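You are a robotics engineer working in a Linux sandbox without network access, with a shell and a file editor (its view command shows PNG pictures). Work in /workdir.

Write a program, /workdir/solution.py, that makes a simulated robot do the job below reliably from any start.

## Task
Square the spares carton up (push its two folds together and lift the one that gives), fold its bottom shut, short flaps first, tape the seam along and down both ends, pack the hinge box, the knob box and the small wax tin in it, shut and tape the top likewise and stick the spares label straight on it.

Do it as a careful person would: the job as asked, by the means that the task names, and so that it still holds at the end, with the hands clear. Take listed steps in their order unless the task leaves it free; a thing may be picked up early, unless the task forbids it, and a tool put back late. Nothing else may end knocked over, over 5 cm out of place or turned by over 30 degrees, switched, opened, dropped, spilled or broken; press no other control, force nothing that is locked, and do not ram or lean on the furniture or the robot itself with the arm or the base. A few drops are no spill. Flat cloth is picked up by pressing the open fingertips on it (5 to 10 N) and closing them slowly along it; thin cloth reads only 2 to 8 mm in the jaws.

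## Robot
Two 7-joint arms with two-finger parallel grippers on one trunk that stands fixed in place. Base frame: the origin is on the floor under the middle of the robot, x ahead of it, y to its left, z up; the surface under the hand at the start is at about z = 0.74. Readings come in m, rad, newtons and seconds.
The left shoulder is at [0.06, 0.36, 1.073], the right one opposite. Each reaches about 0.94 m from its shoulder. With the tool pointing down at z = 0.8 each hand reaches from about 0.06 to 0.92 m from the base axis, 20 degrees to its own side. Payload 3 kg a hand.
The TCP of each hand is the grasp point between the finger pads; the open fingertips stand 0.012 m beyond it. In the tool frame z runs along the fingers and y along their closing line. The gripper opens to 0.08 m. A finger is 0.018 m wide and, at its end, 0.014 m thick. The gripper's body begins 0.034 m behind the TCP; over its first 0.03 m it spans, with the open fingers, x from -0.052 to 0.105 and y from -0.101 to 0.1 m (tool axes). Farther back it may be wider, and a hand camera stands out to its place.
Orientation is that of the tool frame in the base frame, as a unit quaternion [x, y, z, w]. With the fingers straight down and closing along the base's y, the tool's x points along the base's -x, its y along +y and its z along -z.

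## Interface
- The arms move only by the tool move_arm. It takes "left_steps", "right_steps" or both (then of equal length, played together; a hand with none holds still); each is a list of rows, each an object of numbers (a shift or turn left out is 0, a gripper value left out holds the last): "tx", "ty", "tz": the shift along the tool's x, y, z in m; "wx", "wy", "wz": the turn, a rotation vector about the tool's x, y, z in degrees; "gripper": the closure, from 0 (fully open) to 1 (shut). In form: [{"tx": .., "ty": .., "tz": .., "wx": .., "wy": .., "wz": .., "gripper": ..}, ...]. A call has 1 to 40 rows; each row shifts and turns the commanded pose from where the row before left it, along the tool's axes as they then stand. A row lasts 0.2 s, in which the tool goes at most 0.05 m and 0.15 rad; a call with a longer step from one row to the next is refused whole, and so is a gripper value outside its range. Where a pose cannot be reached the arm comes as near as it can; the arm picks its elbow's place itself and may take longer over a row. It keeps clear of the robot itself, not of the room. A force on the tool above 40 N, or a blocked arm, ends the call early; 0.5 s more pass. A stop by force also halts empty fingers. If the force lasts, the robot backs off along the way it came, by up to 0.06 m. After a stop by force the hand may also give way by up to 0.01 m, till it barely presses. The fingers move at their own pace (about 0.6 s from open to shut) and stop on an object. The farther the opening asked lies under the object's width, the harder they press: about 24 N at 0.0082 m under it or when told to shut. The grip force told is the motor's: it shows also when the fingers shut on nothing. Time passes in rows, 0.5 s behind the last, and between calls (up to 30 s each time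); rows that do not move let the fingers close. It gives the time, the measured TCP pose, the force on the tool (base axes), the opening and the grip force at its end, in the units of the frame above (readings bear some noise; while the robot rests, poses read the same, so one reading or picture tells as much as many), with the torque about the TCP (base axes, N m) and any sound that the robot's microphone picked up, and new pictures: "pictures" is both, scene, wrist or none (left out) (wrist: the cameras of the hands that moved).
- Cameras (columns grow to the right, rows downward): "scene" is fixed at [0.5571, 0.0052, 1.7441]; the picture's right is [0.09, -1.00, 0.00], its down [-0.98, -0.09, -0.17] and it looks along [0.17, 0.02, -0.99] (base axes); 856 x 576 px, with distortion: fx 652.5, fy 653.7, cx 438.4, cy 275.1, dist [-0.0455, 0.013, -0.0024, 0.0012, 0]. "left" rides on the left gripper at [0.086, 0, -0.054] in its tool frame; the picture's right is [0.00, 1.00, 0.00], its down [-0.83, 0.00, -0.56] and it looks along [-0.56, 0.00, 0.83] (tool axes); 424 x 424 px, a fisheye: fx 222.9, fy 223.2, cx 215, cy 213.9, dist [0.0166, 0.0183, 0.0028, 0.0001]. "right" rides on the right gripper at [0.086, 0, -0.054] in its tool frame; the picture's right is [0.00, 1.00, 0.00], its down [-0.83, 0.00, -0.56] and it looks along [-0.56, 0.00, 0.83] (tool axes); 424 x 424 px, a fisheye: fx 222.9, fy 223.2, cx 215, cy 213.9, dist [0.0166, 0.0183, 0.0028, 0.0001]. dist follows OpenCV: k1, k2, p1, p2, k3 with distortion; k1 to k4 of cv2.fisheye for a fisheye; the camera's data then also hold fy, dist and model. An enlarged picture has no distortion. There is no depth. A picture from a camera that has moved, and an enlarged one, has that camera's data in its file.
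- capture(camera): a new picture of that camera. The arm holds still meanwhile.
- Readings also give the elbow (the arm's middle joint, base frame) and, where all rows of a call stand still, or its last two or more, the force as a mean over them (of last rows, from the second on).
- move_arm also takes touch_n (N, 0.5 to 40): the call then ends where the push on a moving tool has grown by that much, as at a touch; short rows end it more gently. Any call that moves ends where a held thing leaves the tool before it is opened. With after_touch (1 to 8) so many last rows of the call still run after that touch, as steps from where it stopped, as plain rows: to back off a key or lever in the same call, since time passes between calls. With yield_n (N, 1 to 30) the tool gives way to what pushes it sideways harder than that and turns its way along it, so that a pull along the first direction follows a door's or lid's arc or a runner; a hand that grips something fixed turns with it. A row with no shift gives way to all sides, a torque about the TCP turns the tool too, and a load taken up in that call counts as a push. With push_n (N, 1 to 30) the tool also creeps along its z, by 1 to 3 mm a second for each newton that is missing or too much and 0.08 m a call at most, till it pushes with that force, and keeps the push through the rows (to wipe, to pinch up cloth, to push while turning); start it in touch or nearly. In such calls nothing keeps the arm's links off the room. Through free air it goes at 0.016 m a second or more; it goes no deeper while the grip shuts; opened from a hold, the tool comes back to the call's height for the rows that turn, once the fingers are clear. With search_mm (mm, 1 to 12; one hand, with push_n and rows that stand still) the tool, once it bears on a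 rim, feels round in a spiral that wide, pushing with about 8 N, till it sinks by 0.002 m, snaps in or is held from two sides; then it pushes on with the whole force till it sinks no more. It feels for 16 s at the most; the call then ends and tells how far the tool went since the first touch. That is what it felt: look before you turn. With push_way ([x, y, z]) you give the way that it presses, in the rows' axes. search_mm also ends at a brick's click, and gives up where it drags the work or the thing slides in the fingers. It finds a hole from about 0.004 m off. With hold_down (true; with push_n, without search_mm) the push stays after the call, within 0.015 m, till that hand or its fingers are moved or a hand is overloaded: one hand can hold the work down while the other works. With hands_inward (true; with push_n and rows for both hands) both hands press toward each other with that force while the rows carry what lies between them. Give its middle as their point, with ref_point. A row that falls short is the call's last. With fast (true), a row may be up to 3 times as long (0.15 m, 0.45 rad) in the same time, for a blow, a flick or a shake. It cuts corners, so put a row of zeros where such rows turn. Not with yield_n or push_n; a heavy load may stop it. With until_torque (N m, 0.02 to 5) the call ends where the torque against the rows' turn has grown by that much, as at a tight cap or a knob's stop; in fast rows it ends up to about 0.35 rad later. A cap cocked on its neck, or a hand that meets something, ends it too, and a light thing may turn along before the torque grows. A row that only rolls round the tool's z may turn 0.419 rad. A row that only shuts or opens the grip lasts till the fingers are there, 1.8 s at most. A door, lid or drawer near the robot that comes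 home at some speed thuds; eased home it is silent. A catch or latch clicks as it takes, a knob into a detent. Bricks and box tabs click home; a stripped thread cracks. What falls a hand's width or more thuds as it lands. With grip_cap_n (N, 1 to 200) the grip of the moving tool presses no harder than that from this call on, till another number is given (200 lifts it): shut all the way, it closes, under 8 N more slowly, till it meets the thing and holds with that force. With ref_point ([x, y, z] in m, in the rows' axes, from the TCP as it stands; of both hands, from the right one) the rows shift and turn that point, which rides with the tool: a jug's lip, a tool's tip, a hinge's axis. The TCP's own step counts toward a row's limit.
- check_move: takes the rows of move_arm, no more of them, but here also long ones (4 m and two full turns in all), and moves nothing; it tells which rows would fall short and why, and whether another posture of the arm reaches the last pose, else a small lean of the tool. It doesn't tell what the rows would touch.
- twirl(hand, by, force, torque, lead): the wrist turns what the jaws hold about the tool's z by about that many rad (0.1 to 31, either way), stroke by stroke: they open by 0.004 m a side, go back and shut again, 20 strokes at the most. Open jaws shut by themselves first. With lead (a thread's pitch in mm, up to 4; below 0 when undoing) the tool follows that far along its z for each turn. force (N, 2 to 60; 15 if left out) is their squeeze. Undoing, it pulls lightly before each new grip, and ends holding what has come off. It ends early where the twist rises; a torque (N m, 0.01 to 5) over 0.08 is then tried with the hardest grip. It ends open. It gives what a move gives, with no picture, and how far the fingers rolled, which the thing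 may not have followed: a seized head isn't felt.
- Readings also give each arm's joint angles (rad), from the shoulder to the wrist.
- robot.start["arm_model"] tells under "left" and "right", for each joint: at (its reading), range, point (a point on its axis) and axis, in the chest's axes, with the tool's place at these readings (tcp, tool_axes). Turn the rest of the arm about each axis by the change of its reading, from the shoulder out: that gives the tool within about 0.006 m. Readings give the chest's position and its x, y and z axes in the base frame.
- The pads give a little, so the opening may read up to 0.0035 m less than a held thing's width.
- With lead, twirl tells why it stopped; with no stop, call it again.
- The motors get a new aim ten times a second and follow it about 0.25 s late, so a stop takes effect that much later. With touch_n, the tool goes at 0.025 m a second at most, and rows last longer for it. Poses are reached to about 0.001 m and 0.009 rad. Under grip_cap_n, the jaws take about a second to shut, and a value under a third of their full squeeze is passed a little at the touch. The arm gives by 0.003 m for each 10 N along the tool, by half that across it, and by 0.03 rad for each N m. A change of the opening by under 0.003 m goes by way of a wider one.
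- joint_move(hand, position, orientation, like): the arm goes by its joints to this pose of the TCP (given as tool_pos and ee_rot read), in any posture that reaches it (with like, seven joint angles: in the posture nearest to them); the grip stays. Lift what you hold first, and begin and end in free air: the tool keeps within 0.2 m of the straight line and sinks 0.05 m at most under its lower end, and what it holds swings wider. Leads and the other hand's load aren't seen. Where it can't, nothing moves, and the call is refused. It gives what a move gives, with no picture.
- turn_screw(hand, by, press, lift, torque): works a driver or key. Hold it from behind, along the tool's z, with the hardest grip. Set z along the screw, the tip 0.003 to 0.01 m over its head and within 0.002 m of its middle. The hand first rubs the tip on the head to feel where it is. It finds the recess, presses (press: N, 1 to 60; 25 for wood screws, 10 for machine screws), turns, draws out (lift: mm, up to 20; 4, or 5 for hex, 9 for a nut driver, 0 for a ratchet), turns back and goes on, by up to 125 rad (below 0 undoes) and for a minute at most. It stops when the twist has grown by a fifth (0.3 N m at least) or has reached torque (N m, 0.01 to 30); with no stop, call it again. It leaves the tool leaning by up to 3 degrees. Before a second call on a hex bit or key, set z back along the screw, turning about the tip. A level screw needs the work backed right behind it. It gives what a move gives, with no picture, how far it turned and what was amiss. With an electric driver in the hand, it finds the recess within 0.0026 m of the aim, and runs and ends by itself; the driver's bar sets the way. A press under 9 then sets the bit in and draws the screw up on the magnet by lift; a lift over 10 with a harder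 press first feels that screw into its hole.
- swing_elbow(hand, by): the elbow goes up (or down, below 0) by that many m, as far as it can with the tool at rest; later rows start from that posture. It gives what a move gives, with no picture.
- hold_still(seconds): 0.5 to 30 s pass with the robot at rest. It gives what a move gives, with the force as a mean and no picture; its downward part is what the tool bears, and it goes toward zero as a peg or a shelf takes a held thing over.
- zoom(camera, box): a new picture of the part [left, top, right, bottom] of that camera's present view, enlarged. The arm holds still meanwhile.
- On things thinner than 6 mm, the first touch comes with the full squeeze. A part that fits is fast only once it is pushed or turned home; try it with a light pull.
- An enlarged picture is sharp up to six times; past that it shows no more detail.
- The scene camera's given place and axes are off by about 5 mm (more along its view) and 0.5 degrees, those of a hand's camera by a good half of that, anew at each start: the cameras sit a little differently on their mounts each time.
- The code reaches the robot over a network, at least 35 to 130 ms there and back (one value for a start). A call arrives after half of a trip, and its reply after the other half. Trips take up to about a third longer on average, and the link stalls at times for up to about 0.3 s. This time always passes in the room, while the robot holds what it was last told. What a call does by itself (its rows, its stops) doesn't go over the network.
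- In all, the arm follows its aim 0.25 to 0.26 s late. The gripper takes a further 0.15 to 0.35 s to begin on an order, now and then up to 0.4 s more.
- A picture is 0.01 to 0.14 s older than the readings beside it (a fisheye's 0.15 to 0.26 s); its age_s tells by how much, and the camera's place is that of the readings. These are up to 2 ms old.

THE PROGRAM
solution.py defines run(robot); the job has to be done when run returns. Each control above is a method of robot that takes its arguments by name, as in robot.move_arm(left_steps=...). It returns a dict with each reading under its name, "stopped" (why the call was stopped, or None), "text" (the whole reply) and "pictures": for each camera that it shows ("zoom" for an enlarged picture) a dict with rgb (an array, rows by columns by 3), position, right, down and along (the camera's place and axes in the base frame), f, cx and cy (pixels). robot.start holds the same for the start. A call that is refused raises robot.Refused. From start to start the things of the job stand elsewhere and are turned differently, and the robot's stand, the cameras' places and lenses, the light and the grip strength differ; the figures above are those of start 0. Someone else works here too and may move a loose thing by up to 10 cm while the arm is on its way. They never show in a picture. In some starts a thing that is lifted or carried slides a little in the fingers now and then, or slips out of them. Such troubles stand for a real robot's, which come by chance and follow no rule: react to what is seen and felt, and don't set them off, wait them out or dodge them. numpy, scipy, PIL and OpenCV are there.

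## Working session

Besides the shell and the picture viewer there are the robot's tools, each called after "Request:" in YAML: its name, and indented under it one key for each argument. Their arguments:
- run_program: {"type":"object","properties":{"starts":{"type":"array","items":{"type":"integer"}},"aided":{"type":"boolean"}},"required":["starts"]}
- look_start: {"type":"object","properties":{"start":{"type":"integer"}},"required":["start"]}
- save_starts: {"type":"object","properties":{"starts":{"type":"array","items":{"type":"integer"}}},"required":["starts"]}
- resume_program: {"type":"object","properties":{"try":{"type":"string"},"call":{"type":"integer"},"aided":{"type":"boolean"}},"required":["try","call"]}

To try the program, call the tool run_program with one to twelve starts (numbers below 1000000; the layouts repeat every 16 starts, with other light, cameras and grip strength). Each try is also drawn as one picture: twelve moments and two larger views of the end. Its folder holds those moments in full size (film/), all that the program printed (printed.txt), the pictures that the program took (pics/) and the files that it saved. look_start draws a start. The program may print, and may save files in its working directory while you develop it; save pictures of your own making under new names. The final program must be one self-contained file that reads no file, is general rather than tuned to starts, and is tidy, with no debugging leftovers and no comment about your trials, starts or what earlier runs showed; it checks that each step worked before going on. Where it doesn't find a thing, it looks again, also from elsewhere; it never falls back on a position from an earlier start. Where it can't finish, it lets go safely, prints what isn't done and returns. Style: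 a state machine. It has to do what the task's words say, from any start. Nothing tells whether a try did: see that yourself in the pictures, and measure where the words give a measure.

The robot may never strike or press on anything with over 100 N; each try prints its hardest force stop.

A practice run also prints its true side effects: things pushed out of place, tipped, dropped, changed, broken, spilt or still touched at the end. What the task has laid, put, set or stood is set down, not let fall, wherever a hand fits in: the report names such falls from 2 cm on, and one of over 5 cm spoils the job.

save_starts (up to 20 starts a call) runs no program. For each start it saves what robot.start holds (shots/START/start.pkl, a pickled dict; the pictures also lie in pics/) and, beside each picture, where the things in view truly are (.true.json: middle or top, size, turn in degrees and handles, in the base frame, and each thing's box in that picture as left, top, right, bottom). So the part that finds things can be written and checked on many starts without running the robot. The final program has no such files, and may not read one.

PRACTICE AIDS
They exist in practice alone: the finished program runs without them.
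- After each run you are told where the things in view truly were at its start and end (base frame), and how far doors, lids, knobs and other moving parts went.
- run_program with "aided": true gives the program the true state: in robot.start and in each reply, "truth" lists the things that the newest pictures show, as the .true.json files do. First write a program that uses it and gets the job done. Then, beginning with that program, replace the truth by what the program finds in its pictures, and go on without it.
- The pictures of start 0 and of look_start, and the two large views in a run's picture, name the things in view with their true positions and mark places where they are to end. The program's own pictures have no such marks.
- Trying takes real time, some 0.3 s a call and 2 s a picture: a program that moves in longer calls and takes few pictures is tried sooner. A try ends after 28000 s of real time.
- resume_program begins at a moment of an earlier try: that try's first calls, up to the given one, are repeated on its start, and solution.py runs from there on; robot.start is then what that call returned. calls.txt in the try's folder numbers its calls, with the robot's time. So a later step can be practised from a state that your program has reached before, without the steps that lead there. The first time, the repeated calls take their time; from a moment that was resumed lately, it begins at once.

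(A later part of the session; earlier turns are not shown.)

View /workdir/pics/m.png

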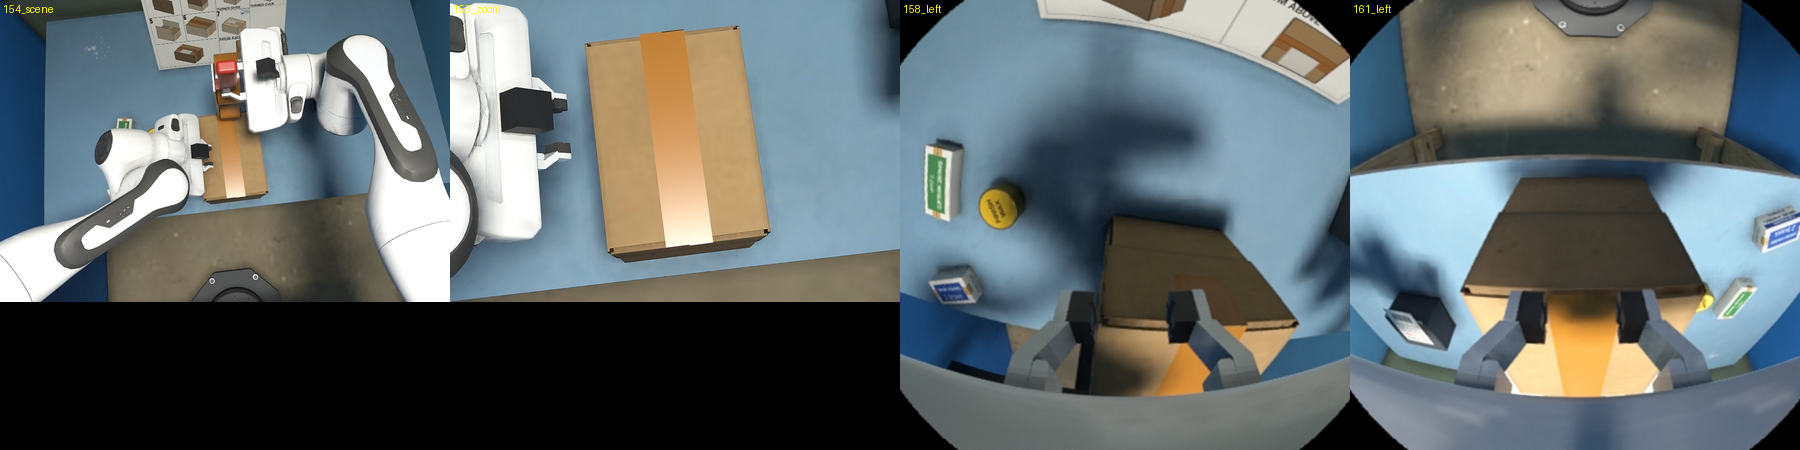

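```bash
cd /workdir; ls; ls dev; cat dev/lib.py
```

```text
dev
pics
runs
shots
solution.py
start0
tab.py
c1.py
chk.py
e1.py
e10.py
e11.py
e12.py
e2.py
e3.py
e4.py
e5.py
e6.py
e7.py
e8.py
e9.py
k1.py
k2.py
k3.py
k4.py
kin.py
lib.py
mk.sh
mont.py
pp.sh
rect.py
st1.py
st2.py
st3.py
st4.py
st5.py
st6.py
import numpy as np, cv2, time
from scipy.spatial.transform import Rotation as Rot
np.set_printoptions(precision=4,suppress=True,linewidth=160)
X,Y,Z=np.eye(3)
def unit(v):
    v=np.asarray(v,float); return v/np.linalg.norm(v)
def rot(axis,deg): return Rot.from_rotvec(unit(axis)*np.radians(deg)).as_matrix()
def pose(p,R=np.eye(3)):
    T=np.eye(4); T[:3,:3]=R; T[:3,3]=p; return T
def axes(z,x=None,y=None):
    z=unit(z)
    if x is not None:
        y=unit(np.cross(z,x)); x=np.cross(y,z)
    else:
        x=unit(np.cross(y,z)); y=np.cross(z,x)
    return np.column_stack([x,y,z])
DOWN=axes(-Z,x=-X)
def down(yaw): return rot(Z,yaw)@DOWN
inv=np.linalg.inv
def app(T,p): return np.asarray(p,float)@T[:3,:3].T+T[:3,3]
def shift(T,d):
    T=T.copy(); T[:3,3]+=d; return T
def turn(T,c,axis,deg):
    R=rot(axis,deg); return pose(c+R@(T[:3,3]-c),R@T[:3,:3])
def rv(R): return Rot.from_matrix(R).as_rotvec()
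def blend(A,B,s):
    return pose(A[:3,3]+s*(B[:3,3]-A[:3,3]),A[:3,:3]@Rot.from_rotvec(s*rv(A[:3,:3].T@B[:3,:3])).as_matrix())
def nsteps(A,B,step,ang):
    return max(np.linalg.norm(B[:3,3]-A[:3,3])/step,np.linalg.norm(rv(A[:3,:3].T@B[:3,:3]))/ang)
class Bot:
    def __init__(s,robot):
        s.r=robot; s.last=robot.start if 'left_tool_pos' in robot.start else robot.hold_still(seconds=.5); s.cmd={h:s.meas(h) for h in ('left','right')}; s.truth={}; s.note(robot.start); s.n=0; s.verbose=True; s.load=dict(left=0,right=0)
    def note(s,r):
        for t in r.get('truth') or []: s.truth[t['name'].replace('spares carton ','')]=t
        if 'left_tool_pos' in r: s.last=r
        return r
    def meas(s,h): return pose(s.last[h+'_tool_pos'],Rot.from_quat(s.last[h+'_ee_rot']).as_matrix())
    def force(s,h): return np.array(s.last[h+'_ft_force'])
    def rows(s,A,Ts):
        out=[]
        for B in Ts:
            D=inv(A)@B; w=np.degrees(rv(D[:3,:3])); t=D[:3,3]
            out.append(dict(tx=float(t[0]),ty=float(t[1]),tz=float(t[2]),wx=float(w[0]),wy=float(w[1]),wz=float(w[2]))); A=B
        return out
    def go(s,left=None,right=None,step=0.04,ang=0.13,grip=None,tag='',ease=True,**kw):
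        W={h:([w] if isinstance(w,np.ndarray) else list(w)) for h,w in (('left',left),('right',right)) if w is not None}
        n=max(map(len,W.values()))
        for h in W:
            if np.linalg.norm(s.force(h)+s.load[h]*Z)<1.6: s.cmd[h]=s.meas(h)
        for h in W: W[h]=[s.cmd[h]]+W[h]+[W[h][-1]]*(n-len(W[h]))
        ks=np.r_[0,np.cumsum([max(1e-6,max(nsteps(W[h][i],W[h][i+1],step,ang) for h in W)) for i in range(n)])]
        tot=ks[-1]
        if ease and tot>.3:
            k=int(np.ceil(max(tot-1.3,0))); w=np.array([.6]+[1.]*k+[.5,.2]); ts=np.cumsum(w)/w.sum()*tot
        else:
            k=max(1,int(np.ceil(tot-1e-4))); ts=np.arange(1,k+1)/k*tot
        P={h:[] for h in W}
        for t in ts:
            i=min(max(np.searchsorted(ks,t-1e-9)-1,0),n-1)
            for h in W: P[h].append(blend(W[h][i],W[h][i+1],min(1,(t-ks[i])/(ks[i+1]-ks[i]))))
        N=len(next(iter(P.values())))
        for a in range(0,N,40):
            args={}
            for h in P:
                rows=s.rows(s.cmd[h],P[h][a:a+40])
                g=grip.get(h) if isinstance(grip,dict) else grip
                if g is not None and a==0: rows[0]['gripper']=float(g)
                args[h+'_steps']=rows
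            r=s.note(s.r.move_arm(**args,**kw)); s.n+=1
            for h in P: s.cmd[h]=P[h][a:a+40][-1]
            bad=[h for h in P if np.linalg.norm(s.meas(h)[:3,3]-s.cmd[h][:3,3])>.006+.0008*np.linalg.norm(s.force(h)) or np.linalg.norm(rv(s.meas(h)[:3,:3].T@s.cmd[h][:3,:3]))>.07]
            if s.verbose or bad or r['stopped']: s.say(tag,s.cmd if s.verbose==2 else P)
            for h in bad: print('  RESYNC',h,np.round(r[h+'_joint angles'],2)); s.cmd[h]=s.meas(h)
            if r['stopped'] or 'push_n' in kw or 'yield_n' in kw:
                for h in (s.cmd if r['stopped'] else P): s.cmd[h]=s.meas(h)
            if r['stopped']: break
        return r
    def say(s,tag,hs=('left','right')):
        r=s.last; t=f"[{r['time']:.0f}] {tag}"
        for h in hs:
            M=s.meas(h); e=(M[:3,3]-s.cmd[h][:3,3])*1000; ea=np.degrees(np.linalg.norm(rv(M[:3,:3].T@s.cmd[h][:3,:3])))
            t+=f" {h[0]}:{M[:3,3].round(3)} e{e.round(0)} {ea:.1f}d F{s.force(h).round(1)} w{r[h+'_grip_width']*1000:.1f}"
        if r['stopped']: t+=' STOP '+str(r['stopped'])[11:75]
        ex=[k for k in r if k not in ('stopped','text','pictures','truth','time','chest position','chest axes') and not k.startswith(('left','right','stop','hardest'))]
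        for k in ex: t+=f" {k}={r[k]}"
        print(' '.join(t.split()))
    def still(s,h=('left','right'),n=3,tag='still',**kw):
        if isinstance(h,str): h=[h]
        r=s.note(s.r.move_arm(**{k+'_steps':[{}]*n for k in h},**kw))
        if tag: s.say(tag,h)
        return r
    def grip(s,h,g,**kw):
        r=s.note(s.r.move_arm(**{h+'_steps':[{'gripper':float(g)}]},**kw)); s.say('grip',[h]); return r
    def jm(s,h,T,like=None):
        kw={} if like is None else {'like':[float(x) for x in like]}
        r=s.note(s.r.joint_move(hand=h,position=[float(x) for x in T[:3,3]],orientation=[float(x) for x in Rot.from_matrix(T[:3,:3]).as_quat()],**kw))
        s.cmd[h]=T; s.say('jm',[h]); return r
    def cap(s,c): return s.note(s.r.capture(camera=c))['pictures'][c]
    def zoom(s,c,box): return s.note(s.r.zoom(camera=c,box=[int(x) for x in box]))['pictures']['zoom']
    def cam(s,c):
        p=dict(s.r.start['pictures'][c]) if c in s.r.start.get('pictures',{}) else None
        if p is None or c!='scene': 
            if not hasattr(s,'cams'): s.cams={}
            if c=='scene':
                if c not in s.cams: s.cams[c]=s.cap(c)
                return s.cams[c]
            T=s.meas(c); R=T[:3,:3]
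            p=dict(position=app(T,[.086,0,-.054]),right=R@Y,down=R@[-.8264,0,-.5631],along=R@[-.5631,0,.8264],f=222.9,fy=222.9,cx=212,cy=212,dist=[.0166,.0183,0,0],model='fisheye',rgb=np.zeros((424,424,3)))
        return p
    def peek(s,c,P,rad):
        p=s.cam(c); u=project(p,np.array([P]))[0]; r=p['f']*rad/np.linalg.norm(P-np.array(p['position']))
        H,Wd=p['rgb'].shape[:2]
        return s.zoom(c,[max(0,u[0]-r),max(0,u[1]-r),min(Wd-1,u[0]+r),min(H-1,u[1]+r)])
    def angles(s):
        print('   ',' '.join(f"{''.join(w[0] for w in n.split())}={t['now']:.0f}" for n,t in sorted(s.truth.items()) if 'now' in t))
def project(p,P):
    P=np.asarray(P,float); d=P-p['position']
    x,y,z=d@p['right'],d@p['down'],d@p['along']
    k=p.get('dist'); m=p.get('model')
    if m=='fisheye':
        r=np.hypot(x,y)+1e-12; th=np.arctan2(r,z); t2=th*th
        td=th*(1+t2*(k[0]+t2*(k[1]+t2*(k[2]+t2*k[3])))); a,b=x/r*td,y/r*td
    else:
        a,b=x/z,y/z
        if k is not None:
            r2=a*a+b*b; g=1+r2*(k[0]+r2*(k[1]+r2*k[4]))
            a,b=a*g+2*k[2]*a*b+k[3]*(r2+2*a*a),b*g+k[2]*(r2+2*b*b)+2*k[3]*a*b
    return np.stack([p['cx']+p['f']*a,p['cy']+p.get('fy',p['f'])*b],-1)

def tip(P,R,d): return pose(np.array(P)-R@np.array(d),R)
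def look(b,c='scene'):
    b.cap(c); b.angles()
ROLLER=np.array([.141,-.05,0])
def gunpose(P,al,s=-X):
    a=np.radians(al); u=-s*np.cos(a)-Z*np.sin(a); v=Z*np.cos(a)-s*np.sin(a)
    R=np.column_stack([u,v,np.cross(u,v)]); return pose(np.array(P)-R@ROLLER,R)
def eye(P,d,dist,x=Z):
    Rc=axes(d,x=x); R=Rc@rot(Y,34.27); return pose(np.array(P)-unit(d)*dist-R@[.086,0,-.054],R)
TZ=.74
```

```bash
cd /workdir/dev; for f in st2.py st3.py st4.py e9.py e10.py st5.py st6.py e12.py mk.sh pp.sh; do echo "#### $f"; cat $f; done
```

```text
#### st2.py
TZ=.74; XC=.645
def drag(b,c,yaw,yc):
    F=pose(c,rot(Z,yaw)); G=pose([XC,yc,c[2]])
    L=pose([0,.11,.012],down(90)); R=pose([0,-.11,.012],down(-90))
    L=pose([0,.135,.012],down(90)); R=pose([0,-.135,.012],down(-90))
    up=[0,0,.03]
    b.go(left=shift(F@L,up),right=shift(F@R,up),grip=.5)
    b.go(left=shift(F@L,[0,0,-.006]),right=shift(F@R,[0,0,-.003]),step=.008,tag='press')
    b.go(left=shift(G@L,[0,0,-.006]),right=shift(G@R,[0,0,-.003]),step=.012,tag='drag')
    b.go(left=shift(G@L,up),right=shift(G@R,up),step=.02)
def edge(s,P,t): return tip(P,rot(X,-s*t)@down(90*s),[.009,0,.012])
def folds(yb,g,be,p=0,dz=0):
    B=np.array([XC,yb,TZ+.004+dz]); g,be=np.radians([g,be])
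    A=B+.22*np.array([0,np.cos(g),np.sin(g)]); C=B+.16*np.array([0,-np.cos(be),np.sin(be)]); u=unit(C-A)
    return A+p*u,C-p*u
def open_up(b,yc):
    A=np.array([XC,yc+.19,TZ+.003]); C=np.array([XC,yc-.19,TZ+.0095])
    b.go(left=edge(1,A+[0,.012,.035],5),right=edge(-1,C+[0,-.012,.035],7),grip=.5)
    b.go(left=edge(1,A+[0,.012,0],5),right=edge(-1,C+[0,-.012,0],7),step=.008,tag='down')
    b.go(left=edge(1,A+[0,-.012,0],5),right=edge(-1,C+[0,.012,0],7),step=.004,tag='squeeze')
    b.go(left=edge(1,A+[0,-.013,.03],5),right=edge(-1,C+[0,.012,0],7),step=.004,tag='pop'); look(b)
    def seq(rows,tag):
        W=[(folds(yc+dy,g,be,p),tl,tr) for dy,g,be,p,tl,tr in rows]
        b.go(left=[edge(1,w[0][0],w[1]) for w in W],right=[edge(-1,w[0][1],w[2]) for w in W],step=.014,tag=tag); look(b)
    seq([(-.03,11,6,.007,5,12),(-.02,16,12,.005,8,20),(0,24,18,.004,12,28),(.03,32,23,.003,16,35)],'55')
    seq([(.05,42,27,.002,20,40),(.08,54,31,.002,20,45),(.11,67,35,.002,20,50),(.14,79,39,.002,20,54)],'118')
    seq([(.14,79,be,.001,20,54) for be in (30,20,10)],'lower')
    A,C=folds(yc+.14,79,10)
    b.go(left=edge(1,A+[0,.06,0],20),step=.008,tag='left off'); look(b)
    b.go(right=edge(-1,C+[0,-.04,0],54),step=.006,tag='right off'); look(b); print(b.truth['inside'],b.truth['back wall'])
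#### st3.py
def open_up(b,yc,top=(62,58),hold=0):
    A=np.array([XC,yc+.19,TZ+.003]); C=np.array([XC,yc-.19,TZ+.0095])
    b.verbose=False
    b.go(left=edge(1,A+[0,.012,.035],5),right=edge(-1,C+[0,-.012,.035],7),grip=.5)
    b.go(left=edge(1,A+[0,.012,0],5),right=edge(-1,C+[0,-.012,0],7),step=.008,tag='down')
    b.go(left=edge(1,A+[0,-.012,0],5),right=edge(-1,C+[0,.012,0],7),step=.004,tag='squeeze')
    b.go(left=edge(1,A+[0,-.013,.03],5),right=edge(-1,C+[0,.012,0],7),step=.004,tag='pop')
    b.verbose=True
    def seq(rows,tag):
        W=[(folds(yc+dy,g,be,p),tl,tr) for dy,g,be,p,tl,tr in rows]
        b.go(left=[edge(1,w[0][0],w[1]) for w in W],right=[edge(-1,w[0][1],w[2]) for w in W],step=.014,tag=tag); look(b)
    g,be=top
    seq([(-.03,11,6,.007,5,12),(-.03,15,13,.005,10,20),(-.03,21,21,.004,16,28),(-.03,28,28,.003,22,35),(-.03,36,35,.002,28,40),(-.03,45,43,.002,33,44),(-.03,54,50,.002,38,45),(-.03,g,be,.002,45,45)],'top')
    for k in range(hold): b.note(b.r.hold_still(seconds=3)); b.say('hold')
    seq([(-.04,50,52,.001,35,45),(-.06,35,50,.001,28,45)],'85'); b.note(b.r.hold_still(seconds=1.5)); b.say('hold')
    seq([(-.08,20,50,.001,24,45),(-.09,5,50,.001,22,45)],'lower')
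    A,C=folds(yc-.09,5,50)
    b.go(right=edge(-1,C+[0,-.06,-.01],45),step=.008,tag='right off'); look(b)
    b.go(left=edge(1,A+[0,.03,0],22),step=.008,tag='left off')
    b.go(left=pose([.6,yc+.3,1.05],down(90)),right=pose([.55,yc-.25,1.0],down(-90))); look(b)
def stand(b):
    t=b.truth['back bottom flap']; H=np.array([XC+.0,t['centre'][1],t['centre'][2]]); H[0]=t['pivot'][0]; E=H-.08*X; print(t)
    def hand(p): return rot(Y,p-90)@down(-90)
    R=hand(45); zt=R[:,2]; up=np.array([zt[0],0,-zt[2]])
    G=pose(E+.013*zt+.022*up,R)
    b.go(right=[shift(G,[-.06,0,.08]),shift(G,[-.06,0,0])],grip=.3); b.go(right=G,step=.015,tag='in')
    b.grip('right',1); look(b)
    F=np.array([H[0]+.18,H[1],TZ])
    def at(a):
        R=hand(45+a/2); return pose(F+rot(Y,a)@(H-F)-.14*a/90*X-.067*R[:,2],R)
    b.go(right=[at(a) for a in (0,10,20,30,45)],step=.02,tag='45'); look(b)
    b.go(right=[at(a) for a in (60,75,90)],step=.02,tag='90'); look(b)
    b.grip('right',.3); look(b)
    b.go(right=shift(at(90),[0,0,.08])); look(b)
def run(robot):
    b=Bot(robot); i=b.truth['inside']; R=rot(Z,i['yaw']+90); c=np.array(i['top'])+R@[0,-.08,0]; c[2]=.7525
    yc=c[1]+.025; b.verbose=False
    drag(b,c,i['yaw']+90,yc)
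    if yc>0: open_up(b,yc,hold=4)
    else: open_up(b,yc,top=(70,70))
    stand(b)
#### st4.py
HL=.182; HS=.1785
def Kf(x,y,yaw): return pose([x,y,TZ],rot(Z,yaw))
def hold(be,xh=0,hl=HL):
    R=rot(X,be)@DOWN; return pose(np.array([xh,-.0818,hl])-.062*R[:,2],R)
def pusher(th,ph,r,s=.10,t=25,end=1,hs=HS,off=0):
    th,ph=np.radians([th,ph]); w=np.array([np.cos(th),np.sin(th),0]); n=end*np.array([np.sin(th),-np.cos(th),0])
    Q=np.array([.11*end,-.08,hs])+s*w+r*(np.cos(ph)*Z-np.sin(ph)*n)+(.0035+off)*(np.cos(ph)*n+np.sin(ph)*Z)
    t=np.radians(t); R=axes(-Z*np.cos(t)-n*np.sin(t),x=w); sg=-np.sign(R[:,1]@n)
    return tip(Q,R,[0,sg*.054,.012])
def stand(b,K):
    t=b.truth['back bottom flap']; H=np.array([t['pivot'][0],t['centre'][1],t['centre'][2]]); E=H-.08*X
    def hand(p): return rot(Y,p-90)@down(90)
    R=hand(45); zt=R[:,2]; up=np.array([-zt[2],0,zt[0]])
    G=pose(E+.018*zt+.022*up,R)
    b.go(right=[shift(G,[-.06,0,.08]),shift(G,[-.06,0,0])],grip=.3); b.go(right=G,step=.015,tag='in')
    b.grip('right',1)
    F=np.array([H[0]+.181,H[1],TZ]); dx=K[0,3]+.08-(F[0]+H[2]-TZ)
    def at(a):
        R=hand(45+a/2); return pose(F+rot(Y,a)@(H-F)+dx*a/90*X-.062*R[:,2],R)
    b.go(right=[at(a) for a in (0,10,20,30,45,60,75,90)],step=.025,tag='90')
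#### e9.py
def pusher2(th,ph,r,e,end,t=35,hs=HS,off=0,cam=1):
    th,ph=np.radians([th,ph]); w=np.array([np.cos(th),np.sin(th),0]); n=end*np.array([np.sin(th),-np.cos(th),0])
    Q=np.array([.11*end,0,hs])+end*e*w+r*(np.cos(ph)*Z-np.sin(ph)*n)+(.0035+off)*(np.cos(ph)*n+np.sin(ph)*Z)
    t=np.radians(t); R=axes(-Z*np.cos(t)-n*np.sin(t),x=w); sg=-np.sign(R[:,1]@n)
    return tip(Q,R,[0,sg*.054,.012])
def tube(b):
    b.cap('scene'); b.angles(); T=b.truth; a,c=np.array(T['left wall']['centre']),np.array(T['right wall']['centre']); d=a-c; m=(a+c)/2
    print('   centre',m,'yaw %.1f'%np.degrees(np.arctan2(d[1],d[0])))
    return Kf(m[0],m[1],np.degrees(np.arctan2(d[1],d[0]))),T['left wall']['now']
def run(robot):
    b=Bot(robot); G=b.cmd['right']
    b.go(right=shift(G,[-.01,.06,.004]),step=.015); b.grip('right',.4); b.go(right=[shift(b.cmd['right'],[-.02,-.01,.045]),pose([.6,-.3,1.06],down(0))])
    K,th0=tube(b)
    def both(th,ph,r,off=0): return K@pusher2(th,ph,r,.01,1,off=off),K@pusher2(th,ph,r,.01,-1,off=off)
    L,R=both(th0,0,.055,.02)
    b.go(left=[shift(L,[0,0,.05]),L],right=[shift(R,[0,0,.05]),R],grip=0,tag='P')
    for rows in ([(th0,0,.055),(th0+3,10,.055)],[(th0+10,20,.055)],[(78,32,.055)],[(85,45,.055)],[(88,60,.053)],[(90,75,.05)],[(90,90,.048)],[(90,105,.048),(90,118,.05)]):
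        W=[both(*x) for x in rows]
        r=b.go(left=[w[0] for w in W],right=[w[1] for w in W],step=.008,tag=str(rows[-1])); tube(b)
        if b.force('left')[2]>25 or b.force('right')[2]>25 or r['stopped']: b.cap('left'); return
    b.cap('left')
    W=[both(90,ph,.048) for ph in (105,90,70)]; W.append([shift(w,[0,0,.06]) for w in W[-1]])
    b.go(left=[w[0] for w in W],right=[w[1] for w in W],step=.012,tag='off'); tube(b)
    b.note(robot.hold_still(seconds=3)); tube(b); b.cap('left')
#### e10.py
def run(robot):
    b=Bot(robot)
    b.go(left=pose([.6,.3,1.08],down(0)),right=pose([.58,-.2,1.08],down(0)),grip=.5)
    K=tube(b); y0=np.degrees(np.arctan2(K[1,0],K[0,0]))
    P=pose([0,.082,.247],down(-180))
    b.go(right=[shift(K@P,[0,0,.06])]); b.go(right=K@P,step=.015); b.grip('right',1)
    G=[Kf(*((1-s)*K[:2,3]+s*np.array([.64,-.03])),y0+s*(180-y0))@P for s in np.linspace(0,1,7)[1:]]
    b.go(right=G,step=.02,tag='yaw'); b.grip('right',.5); b.go(right=shift(G[-1],[0,0,.06]))
    K=tube(b)
    def both(ph,r,off=0): return [pusher(K,.08,HL,ph,r,e,off=off) for e in (1,-1)]
    L,R=both(0,.055,.025)
    b.go(left=[shift(L,[0,0,.05]),L],right=[shift(R,[0,0,.05]),R],grip=0,tag='P')
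    for rows in ([(0,.055),(15,.055),(30,.055)],[(45,.055)],[(55,.055)],[(65,.053)],[(75,.05)],[(83,.048)],[(88,.048)]):
        W=[both(*x) for x in rows]
        r=b.go(left=[w[0] for w in W],right=[w[1] for w in W],step=.008,tag=str(rows[-1])); tube(b)
        if b.force('left')[2]>22 or b.force('right')[2]>22 or r['stopped']: b.cap('left'); return
    b.cap('left')
    W=[both(ph,.048) for ph in (75,60)]; W.append([shift(w,[0,0,.06]) for w in W[-1]])
    b.go(left=[w[0] for w in W],right=[w[1] for w in W],step=.012,tag='off'); tube(b)
    b.cap('left'); print(b.truth['red tape gun'])
#### st5.py
def pusher(K,half,hz,ph,r,end,t=35,off=0):
    ph=np.radians(ph); n=end*Y
    Q=half*n+hz*Z+r*(np.cos(ph)*Z-np.sin(ph)*n)+(.0035+off)*(np.cos(ph)*n+np.sin(ph)*Z)
    t=np.radians(t); R=axes(-Z*np.cos(t)-n*np.sin(t),x=-X); sg=-np.sign(R[:,1]@n)
    return K@tip(Q,R,[0,sg*.054,.012])
def tube(b):
    b.cap('scene'); b.angles(); T=b.truth; a,c=np.array(T['left wall']['centre']),np.array(T['right wall']['centre']); d=a-c; m=(a+c)/2
    yaw=(np.degrees(np.arctan2(d[1],d[0]))+45)%180-45
    print('   centre',m,'yaw %.1f'%yaw)
    return Kf(m[0],m[1],yaw)
def flap(K,end,ph,r,t=0,side=1,off=0,x=0,half=.08,hz=None):
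    hz=HL if hz is None else hz
    ph,t=np.radians([ph,t]); n=end*Y; m=side*(np.cos(ph)*n+np.sin(ph)*Z)
    Q=x*X+half*n+hz*Z+r*(np.cos(ph)*Z-np.sin(ph)*n)+(.0035*(side>0)+off)*m
    R=axes(-Z*np.cos(t)-n*np.sin(t),x=n)
    return K@tip(Q,R,[-.009*np.sign(R[:,0]@m),0,.012])
def rim(K,end,ph,rho,t=32,x=0,half=.08,hz=None,dx=0):
    hz=HL if hz is None else hz
    ph,t=np.radians([ph,t]); n=end*Y; m=np.cos(ph)*n+np.sin(ph)*Z
    Q=x*X+half*n+hz*Z+rho*(np.cos(ph)*Z-np.sin(ph)*n)+.002*m
    return K@tip(Q,axes(-Z*np.cos(t)-n*np.sin(t),x=n),[dx,0,.012])
#### st6.py
def long_flaps(b):
    K=tube(b); up=[0,0,.06]; b.verbose=False
    L=flap(K,1,0,.066,12,-1,.008); R=flap(K,-1,0,.045,8,-1,.012)
    b.go(left=[shift(L,up),L],right=[shift(R,up),R],grip=.5,tag='in')
    b.go(left=[flap(K,1,p,.066,12,-1) for p in (0,-15,-30,-45,-65)],right=[flap(K,-1,p,.045,8,-1) for p in (2,-5,-6,-6,-5)],step=.012,tag='60')
    b.go(left=flap(K,1,-65,.066,12,-1,.04),right=flap(K,-1,0,.045,8,-1,.008),step=.012,tag='off')
    b.go(right=K@pose([0,-.068,HL+.105],rot(X,10)@down(90))); b.go(right=rim(K,-1,0,.095),left=K@pose([0,.03,HL+.075],down(-90)),grip=dict(left=0)); K=tube(b)
    Hd=lambda z,y=0: K@pose([0,.02+y,HS+.0035+.012+z],down(-90))
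    b.go(left=[Hd(.045),Hd(-.002)],step=.012,tag='hold'); K=tube(b)
    ph=b.truth['front bottom flap']['now']; b.verbose=True
    b.go(right=[rim(K,-1,ph,.09),rim(K,-1,ph,.079)],step=.006,tag='on')
    b.go(right=[rim(K,-1,p,.078) for p in (12,24,36)],step=.008,tag='36')
    b.go(left=[Hd(.02,.008),Hd(.06,.04),Hd(.1,.12)],step=.015); K=tube(b)
    ph=b.truth['back bottom flap']['now']
    L=flap(K,1,ph,.07,38,1,.015)
    b.go(left=[shift(L,[0,.02,.05]),L],right=[b.cmd['right'],flap(K,-1,38,.072,34)],grip=.5,tag='P')
    for ps in ((ph,-10,10),(25,40)):
        b.go(left=[flap(K,1,p,.07,38) for p in ps],step=.01); 
    for ps in (((55,.066,0),(70,.06,-.001)),((80,.055,-.002),(90,.052,-.003))):
        b.go(left=[flap(K,1,p,r,40,1,o) for p,r,o in ps],right=[flap(K,-1,p,r,40,1,o) for p,r,o in ps],step=.01)
    W=[[flap(K,e,70,.06,40),flap(K,e,45,.065,40,1,.01),flap(K,e,20,.1,30,1,.02)] for e in (1,-1)]
    b.go(left=W[0],right=W[1],step=.02)
HG=pose([-.036,-.017,0],axes(-Z,x=-X))
def press(b,h,T,F):
    b.go(**{h:T},step=.008); b.still(h,2,tag='')
    b.go(**{h:shift(b.cmd[h],[0,0,np.clip((b.force(h)[2]-F)*.00045,-.006,.006)])},step=.008,tag='press')
def straddle(b,K):
    Hs=lambda z: K@tip([-.035,0,HL+.0035+z],rot(Y,-20)@DOWN,[.009,0,.012]); r=.066
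    w=lambda p: 1-2*(.08-r*np.sin(np.radians(p))+.0035*np.cos(np.radians(p)))/.08
    b.verbose=False; b.go(left=[Hs(.11),Hs(.065)],grip=w(42)); b.verbose=True
    for p in (44,54,66,80):
        b.go(left=Hs(r*np.cos(np.radians(p))-.002),grip=w(p),step=.004,ease=False,tag=str(p))
    press(b,'left',Hs(-.007),17); tube(b)
def get_gun(b):
    K=tube(b); b.verbose=False
    G0=pose([.635,-.466,.769],rot(Z,82)); T=G0@HG
    b.go(right=[shift(T,[0,.1,.25]),shift(T,[0,0,.06])],grip=.4); straddle(b,K)
    b.go(right=T,step=.012,tag='hold'); b.grip('right',1); b.verbose=False; b.load['right']=4.1
    b.go(right=shift(T,[0,0,.05]),step=.008); b.go(right=[shift(T,[0,0,.2]),pose([.65,-.4,1.03],down(0)),K@gunpose([.145,-.2,HL+.06],45)@HG,K@gunpose([.145,0,HL+.04],92)@HG],step=.03,ang=.1); b.say('gun'); b.verbose=True
def tape(b,a0=92,first=True):
    K=tube(b); top=HL+.0035; b.verbose=2
    G=lambda x,z,a: K@gunpose([x,0,top+z],a)@HG
    def pk(x): b.peek('scene',app(K,[x,0,top]),.13)
    Ls=lambda z: K@tip([.0,.06,top+z],rot(X,-42)@down(-90),[.009,0,.012])
    b.go(right=[G(.145,.04,a0),G(.138,-.055,a0)],step=.02)
    r=b.go(right=G(.120,-.055,a0),step=.004,tag='touch')
    if 'rip' not in str(r.get('heard')): print('NO RIP'); return
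    b.go(right=G(.120,-.02,a0),step=.008,tag='up')
    b.go(right=G(.120,-.003,a0),step=.004,tag='up')
    for a in (30,60,90): b.go(right=G(.1115+.008*np.cos(np.radians(a)),-.001+.008*np.sin(np.radians(a)),a0),step=.003,tag=f'edge{a}')
    b.go(right=G(.1,.007,a0),step=.004,tag='top')
    b.go(right=G(.06,.007,85),step=.008,tag='top')
    if first:
        b.go(left=[shift(b.cmd['left'],[-.01,0,.05]),shift(Ls(.05),[-.04,.03,0]),Ls(.02)]); press(b,'left',Ls(-.006),14); K=tube(b)
    b.go(right=G(-.1,.007,42),step=.015,tag='end')
    for a in (0,45,90): b.go(right=G(-.1115-.008*np.sin(np.radians(a)),-.001+.008*np.cos(np.radians(a)),40),step=.003,tag=f'edge{a}')
    b.go(right=G(-.120,-.055,38),step=.006,tag='down'); pk(-.1)
    for a in (46,54,62,70):
        r=b.go(right=G(-.120-.00045*max(0,a-50),-.055,a),step=.008,tag=f'cut{a}')
        if 'snap' in str(r.get('heard')): break
    b.go(right=G(-.16,-.055,a),step=.008,tag='away'); b.go(right=[G(-.17,.06,60),G(.1,.06,80)]); tube(b)
def inspect(b):
    K=tube(b); c=app(K,[0,0,HL-.03]); b.verbose=False
    b.go(right=shift(b.cmd['right'],[-.08,-.25,0]),left=shift(b.cmd['left'],[0,.05,.1])); b.peek('scene',c,.16)
    b.go(left=[pose([.7,.2,1.02],down(-120)),pose(app(K,[.155,.07,HL+.04]),rot(Y,-10)@down(-170))]); b.cap('left')
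    b.go(left=[pose([.65,.2,1.02],down(-90)),pose(app(K,[-.14,0,HL+.04]),down(0))]); b.cap('left')
#### e12.py
def run(robot):
    b=Bot(robot); long_flaps(b); get_gun(b); tape(b); inspect(b)
#### mk.sh
#!/bin/bash
cd /workdir/dev; cat lib.py "$@" > ../solution.py
python3 chk.py
#### pp.sh
#!/bin/bash
# print log of a run (default last), compact
r=$(ls -d /workdir/runs/${1:-}* | tail -1); echo $r
cat $r/printed.txt | sed -e 's/ [blrf]tf=-\?[0-3]\b//g' -e 's/\[ /[/g' -e 's/  */ /g' | awk '/^ (centre|[a-z]+=)/{printf "%s",$0;next}{printf "\n%s",$0}END{print ""}' | tail -${2:-200}
```

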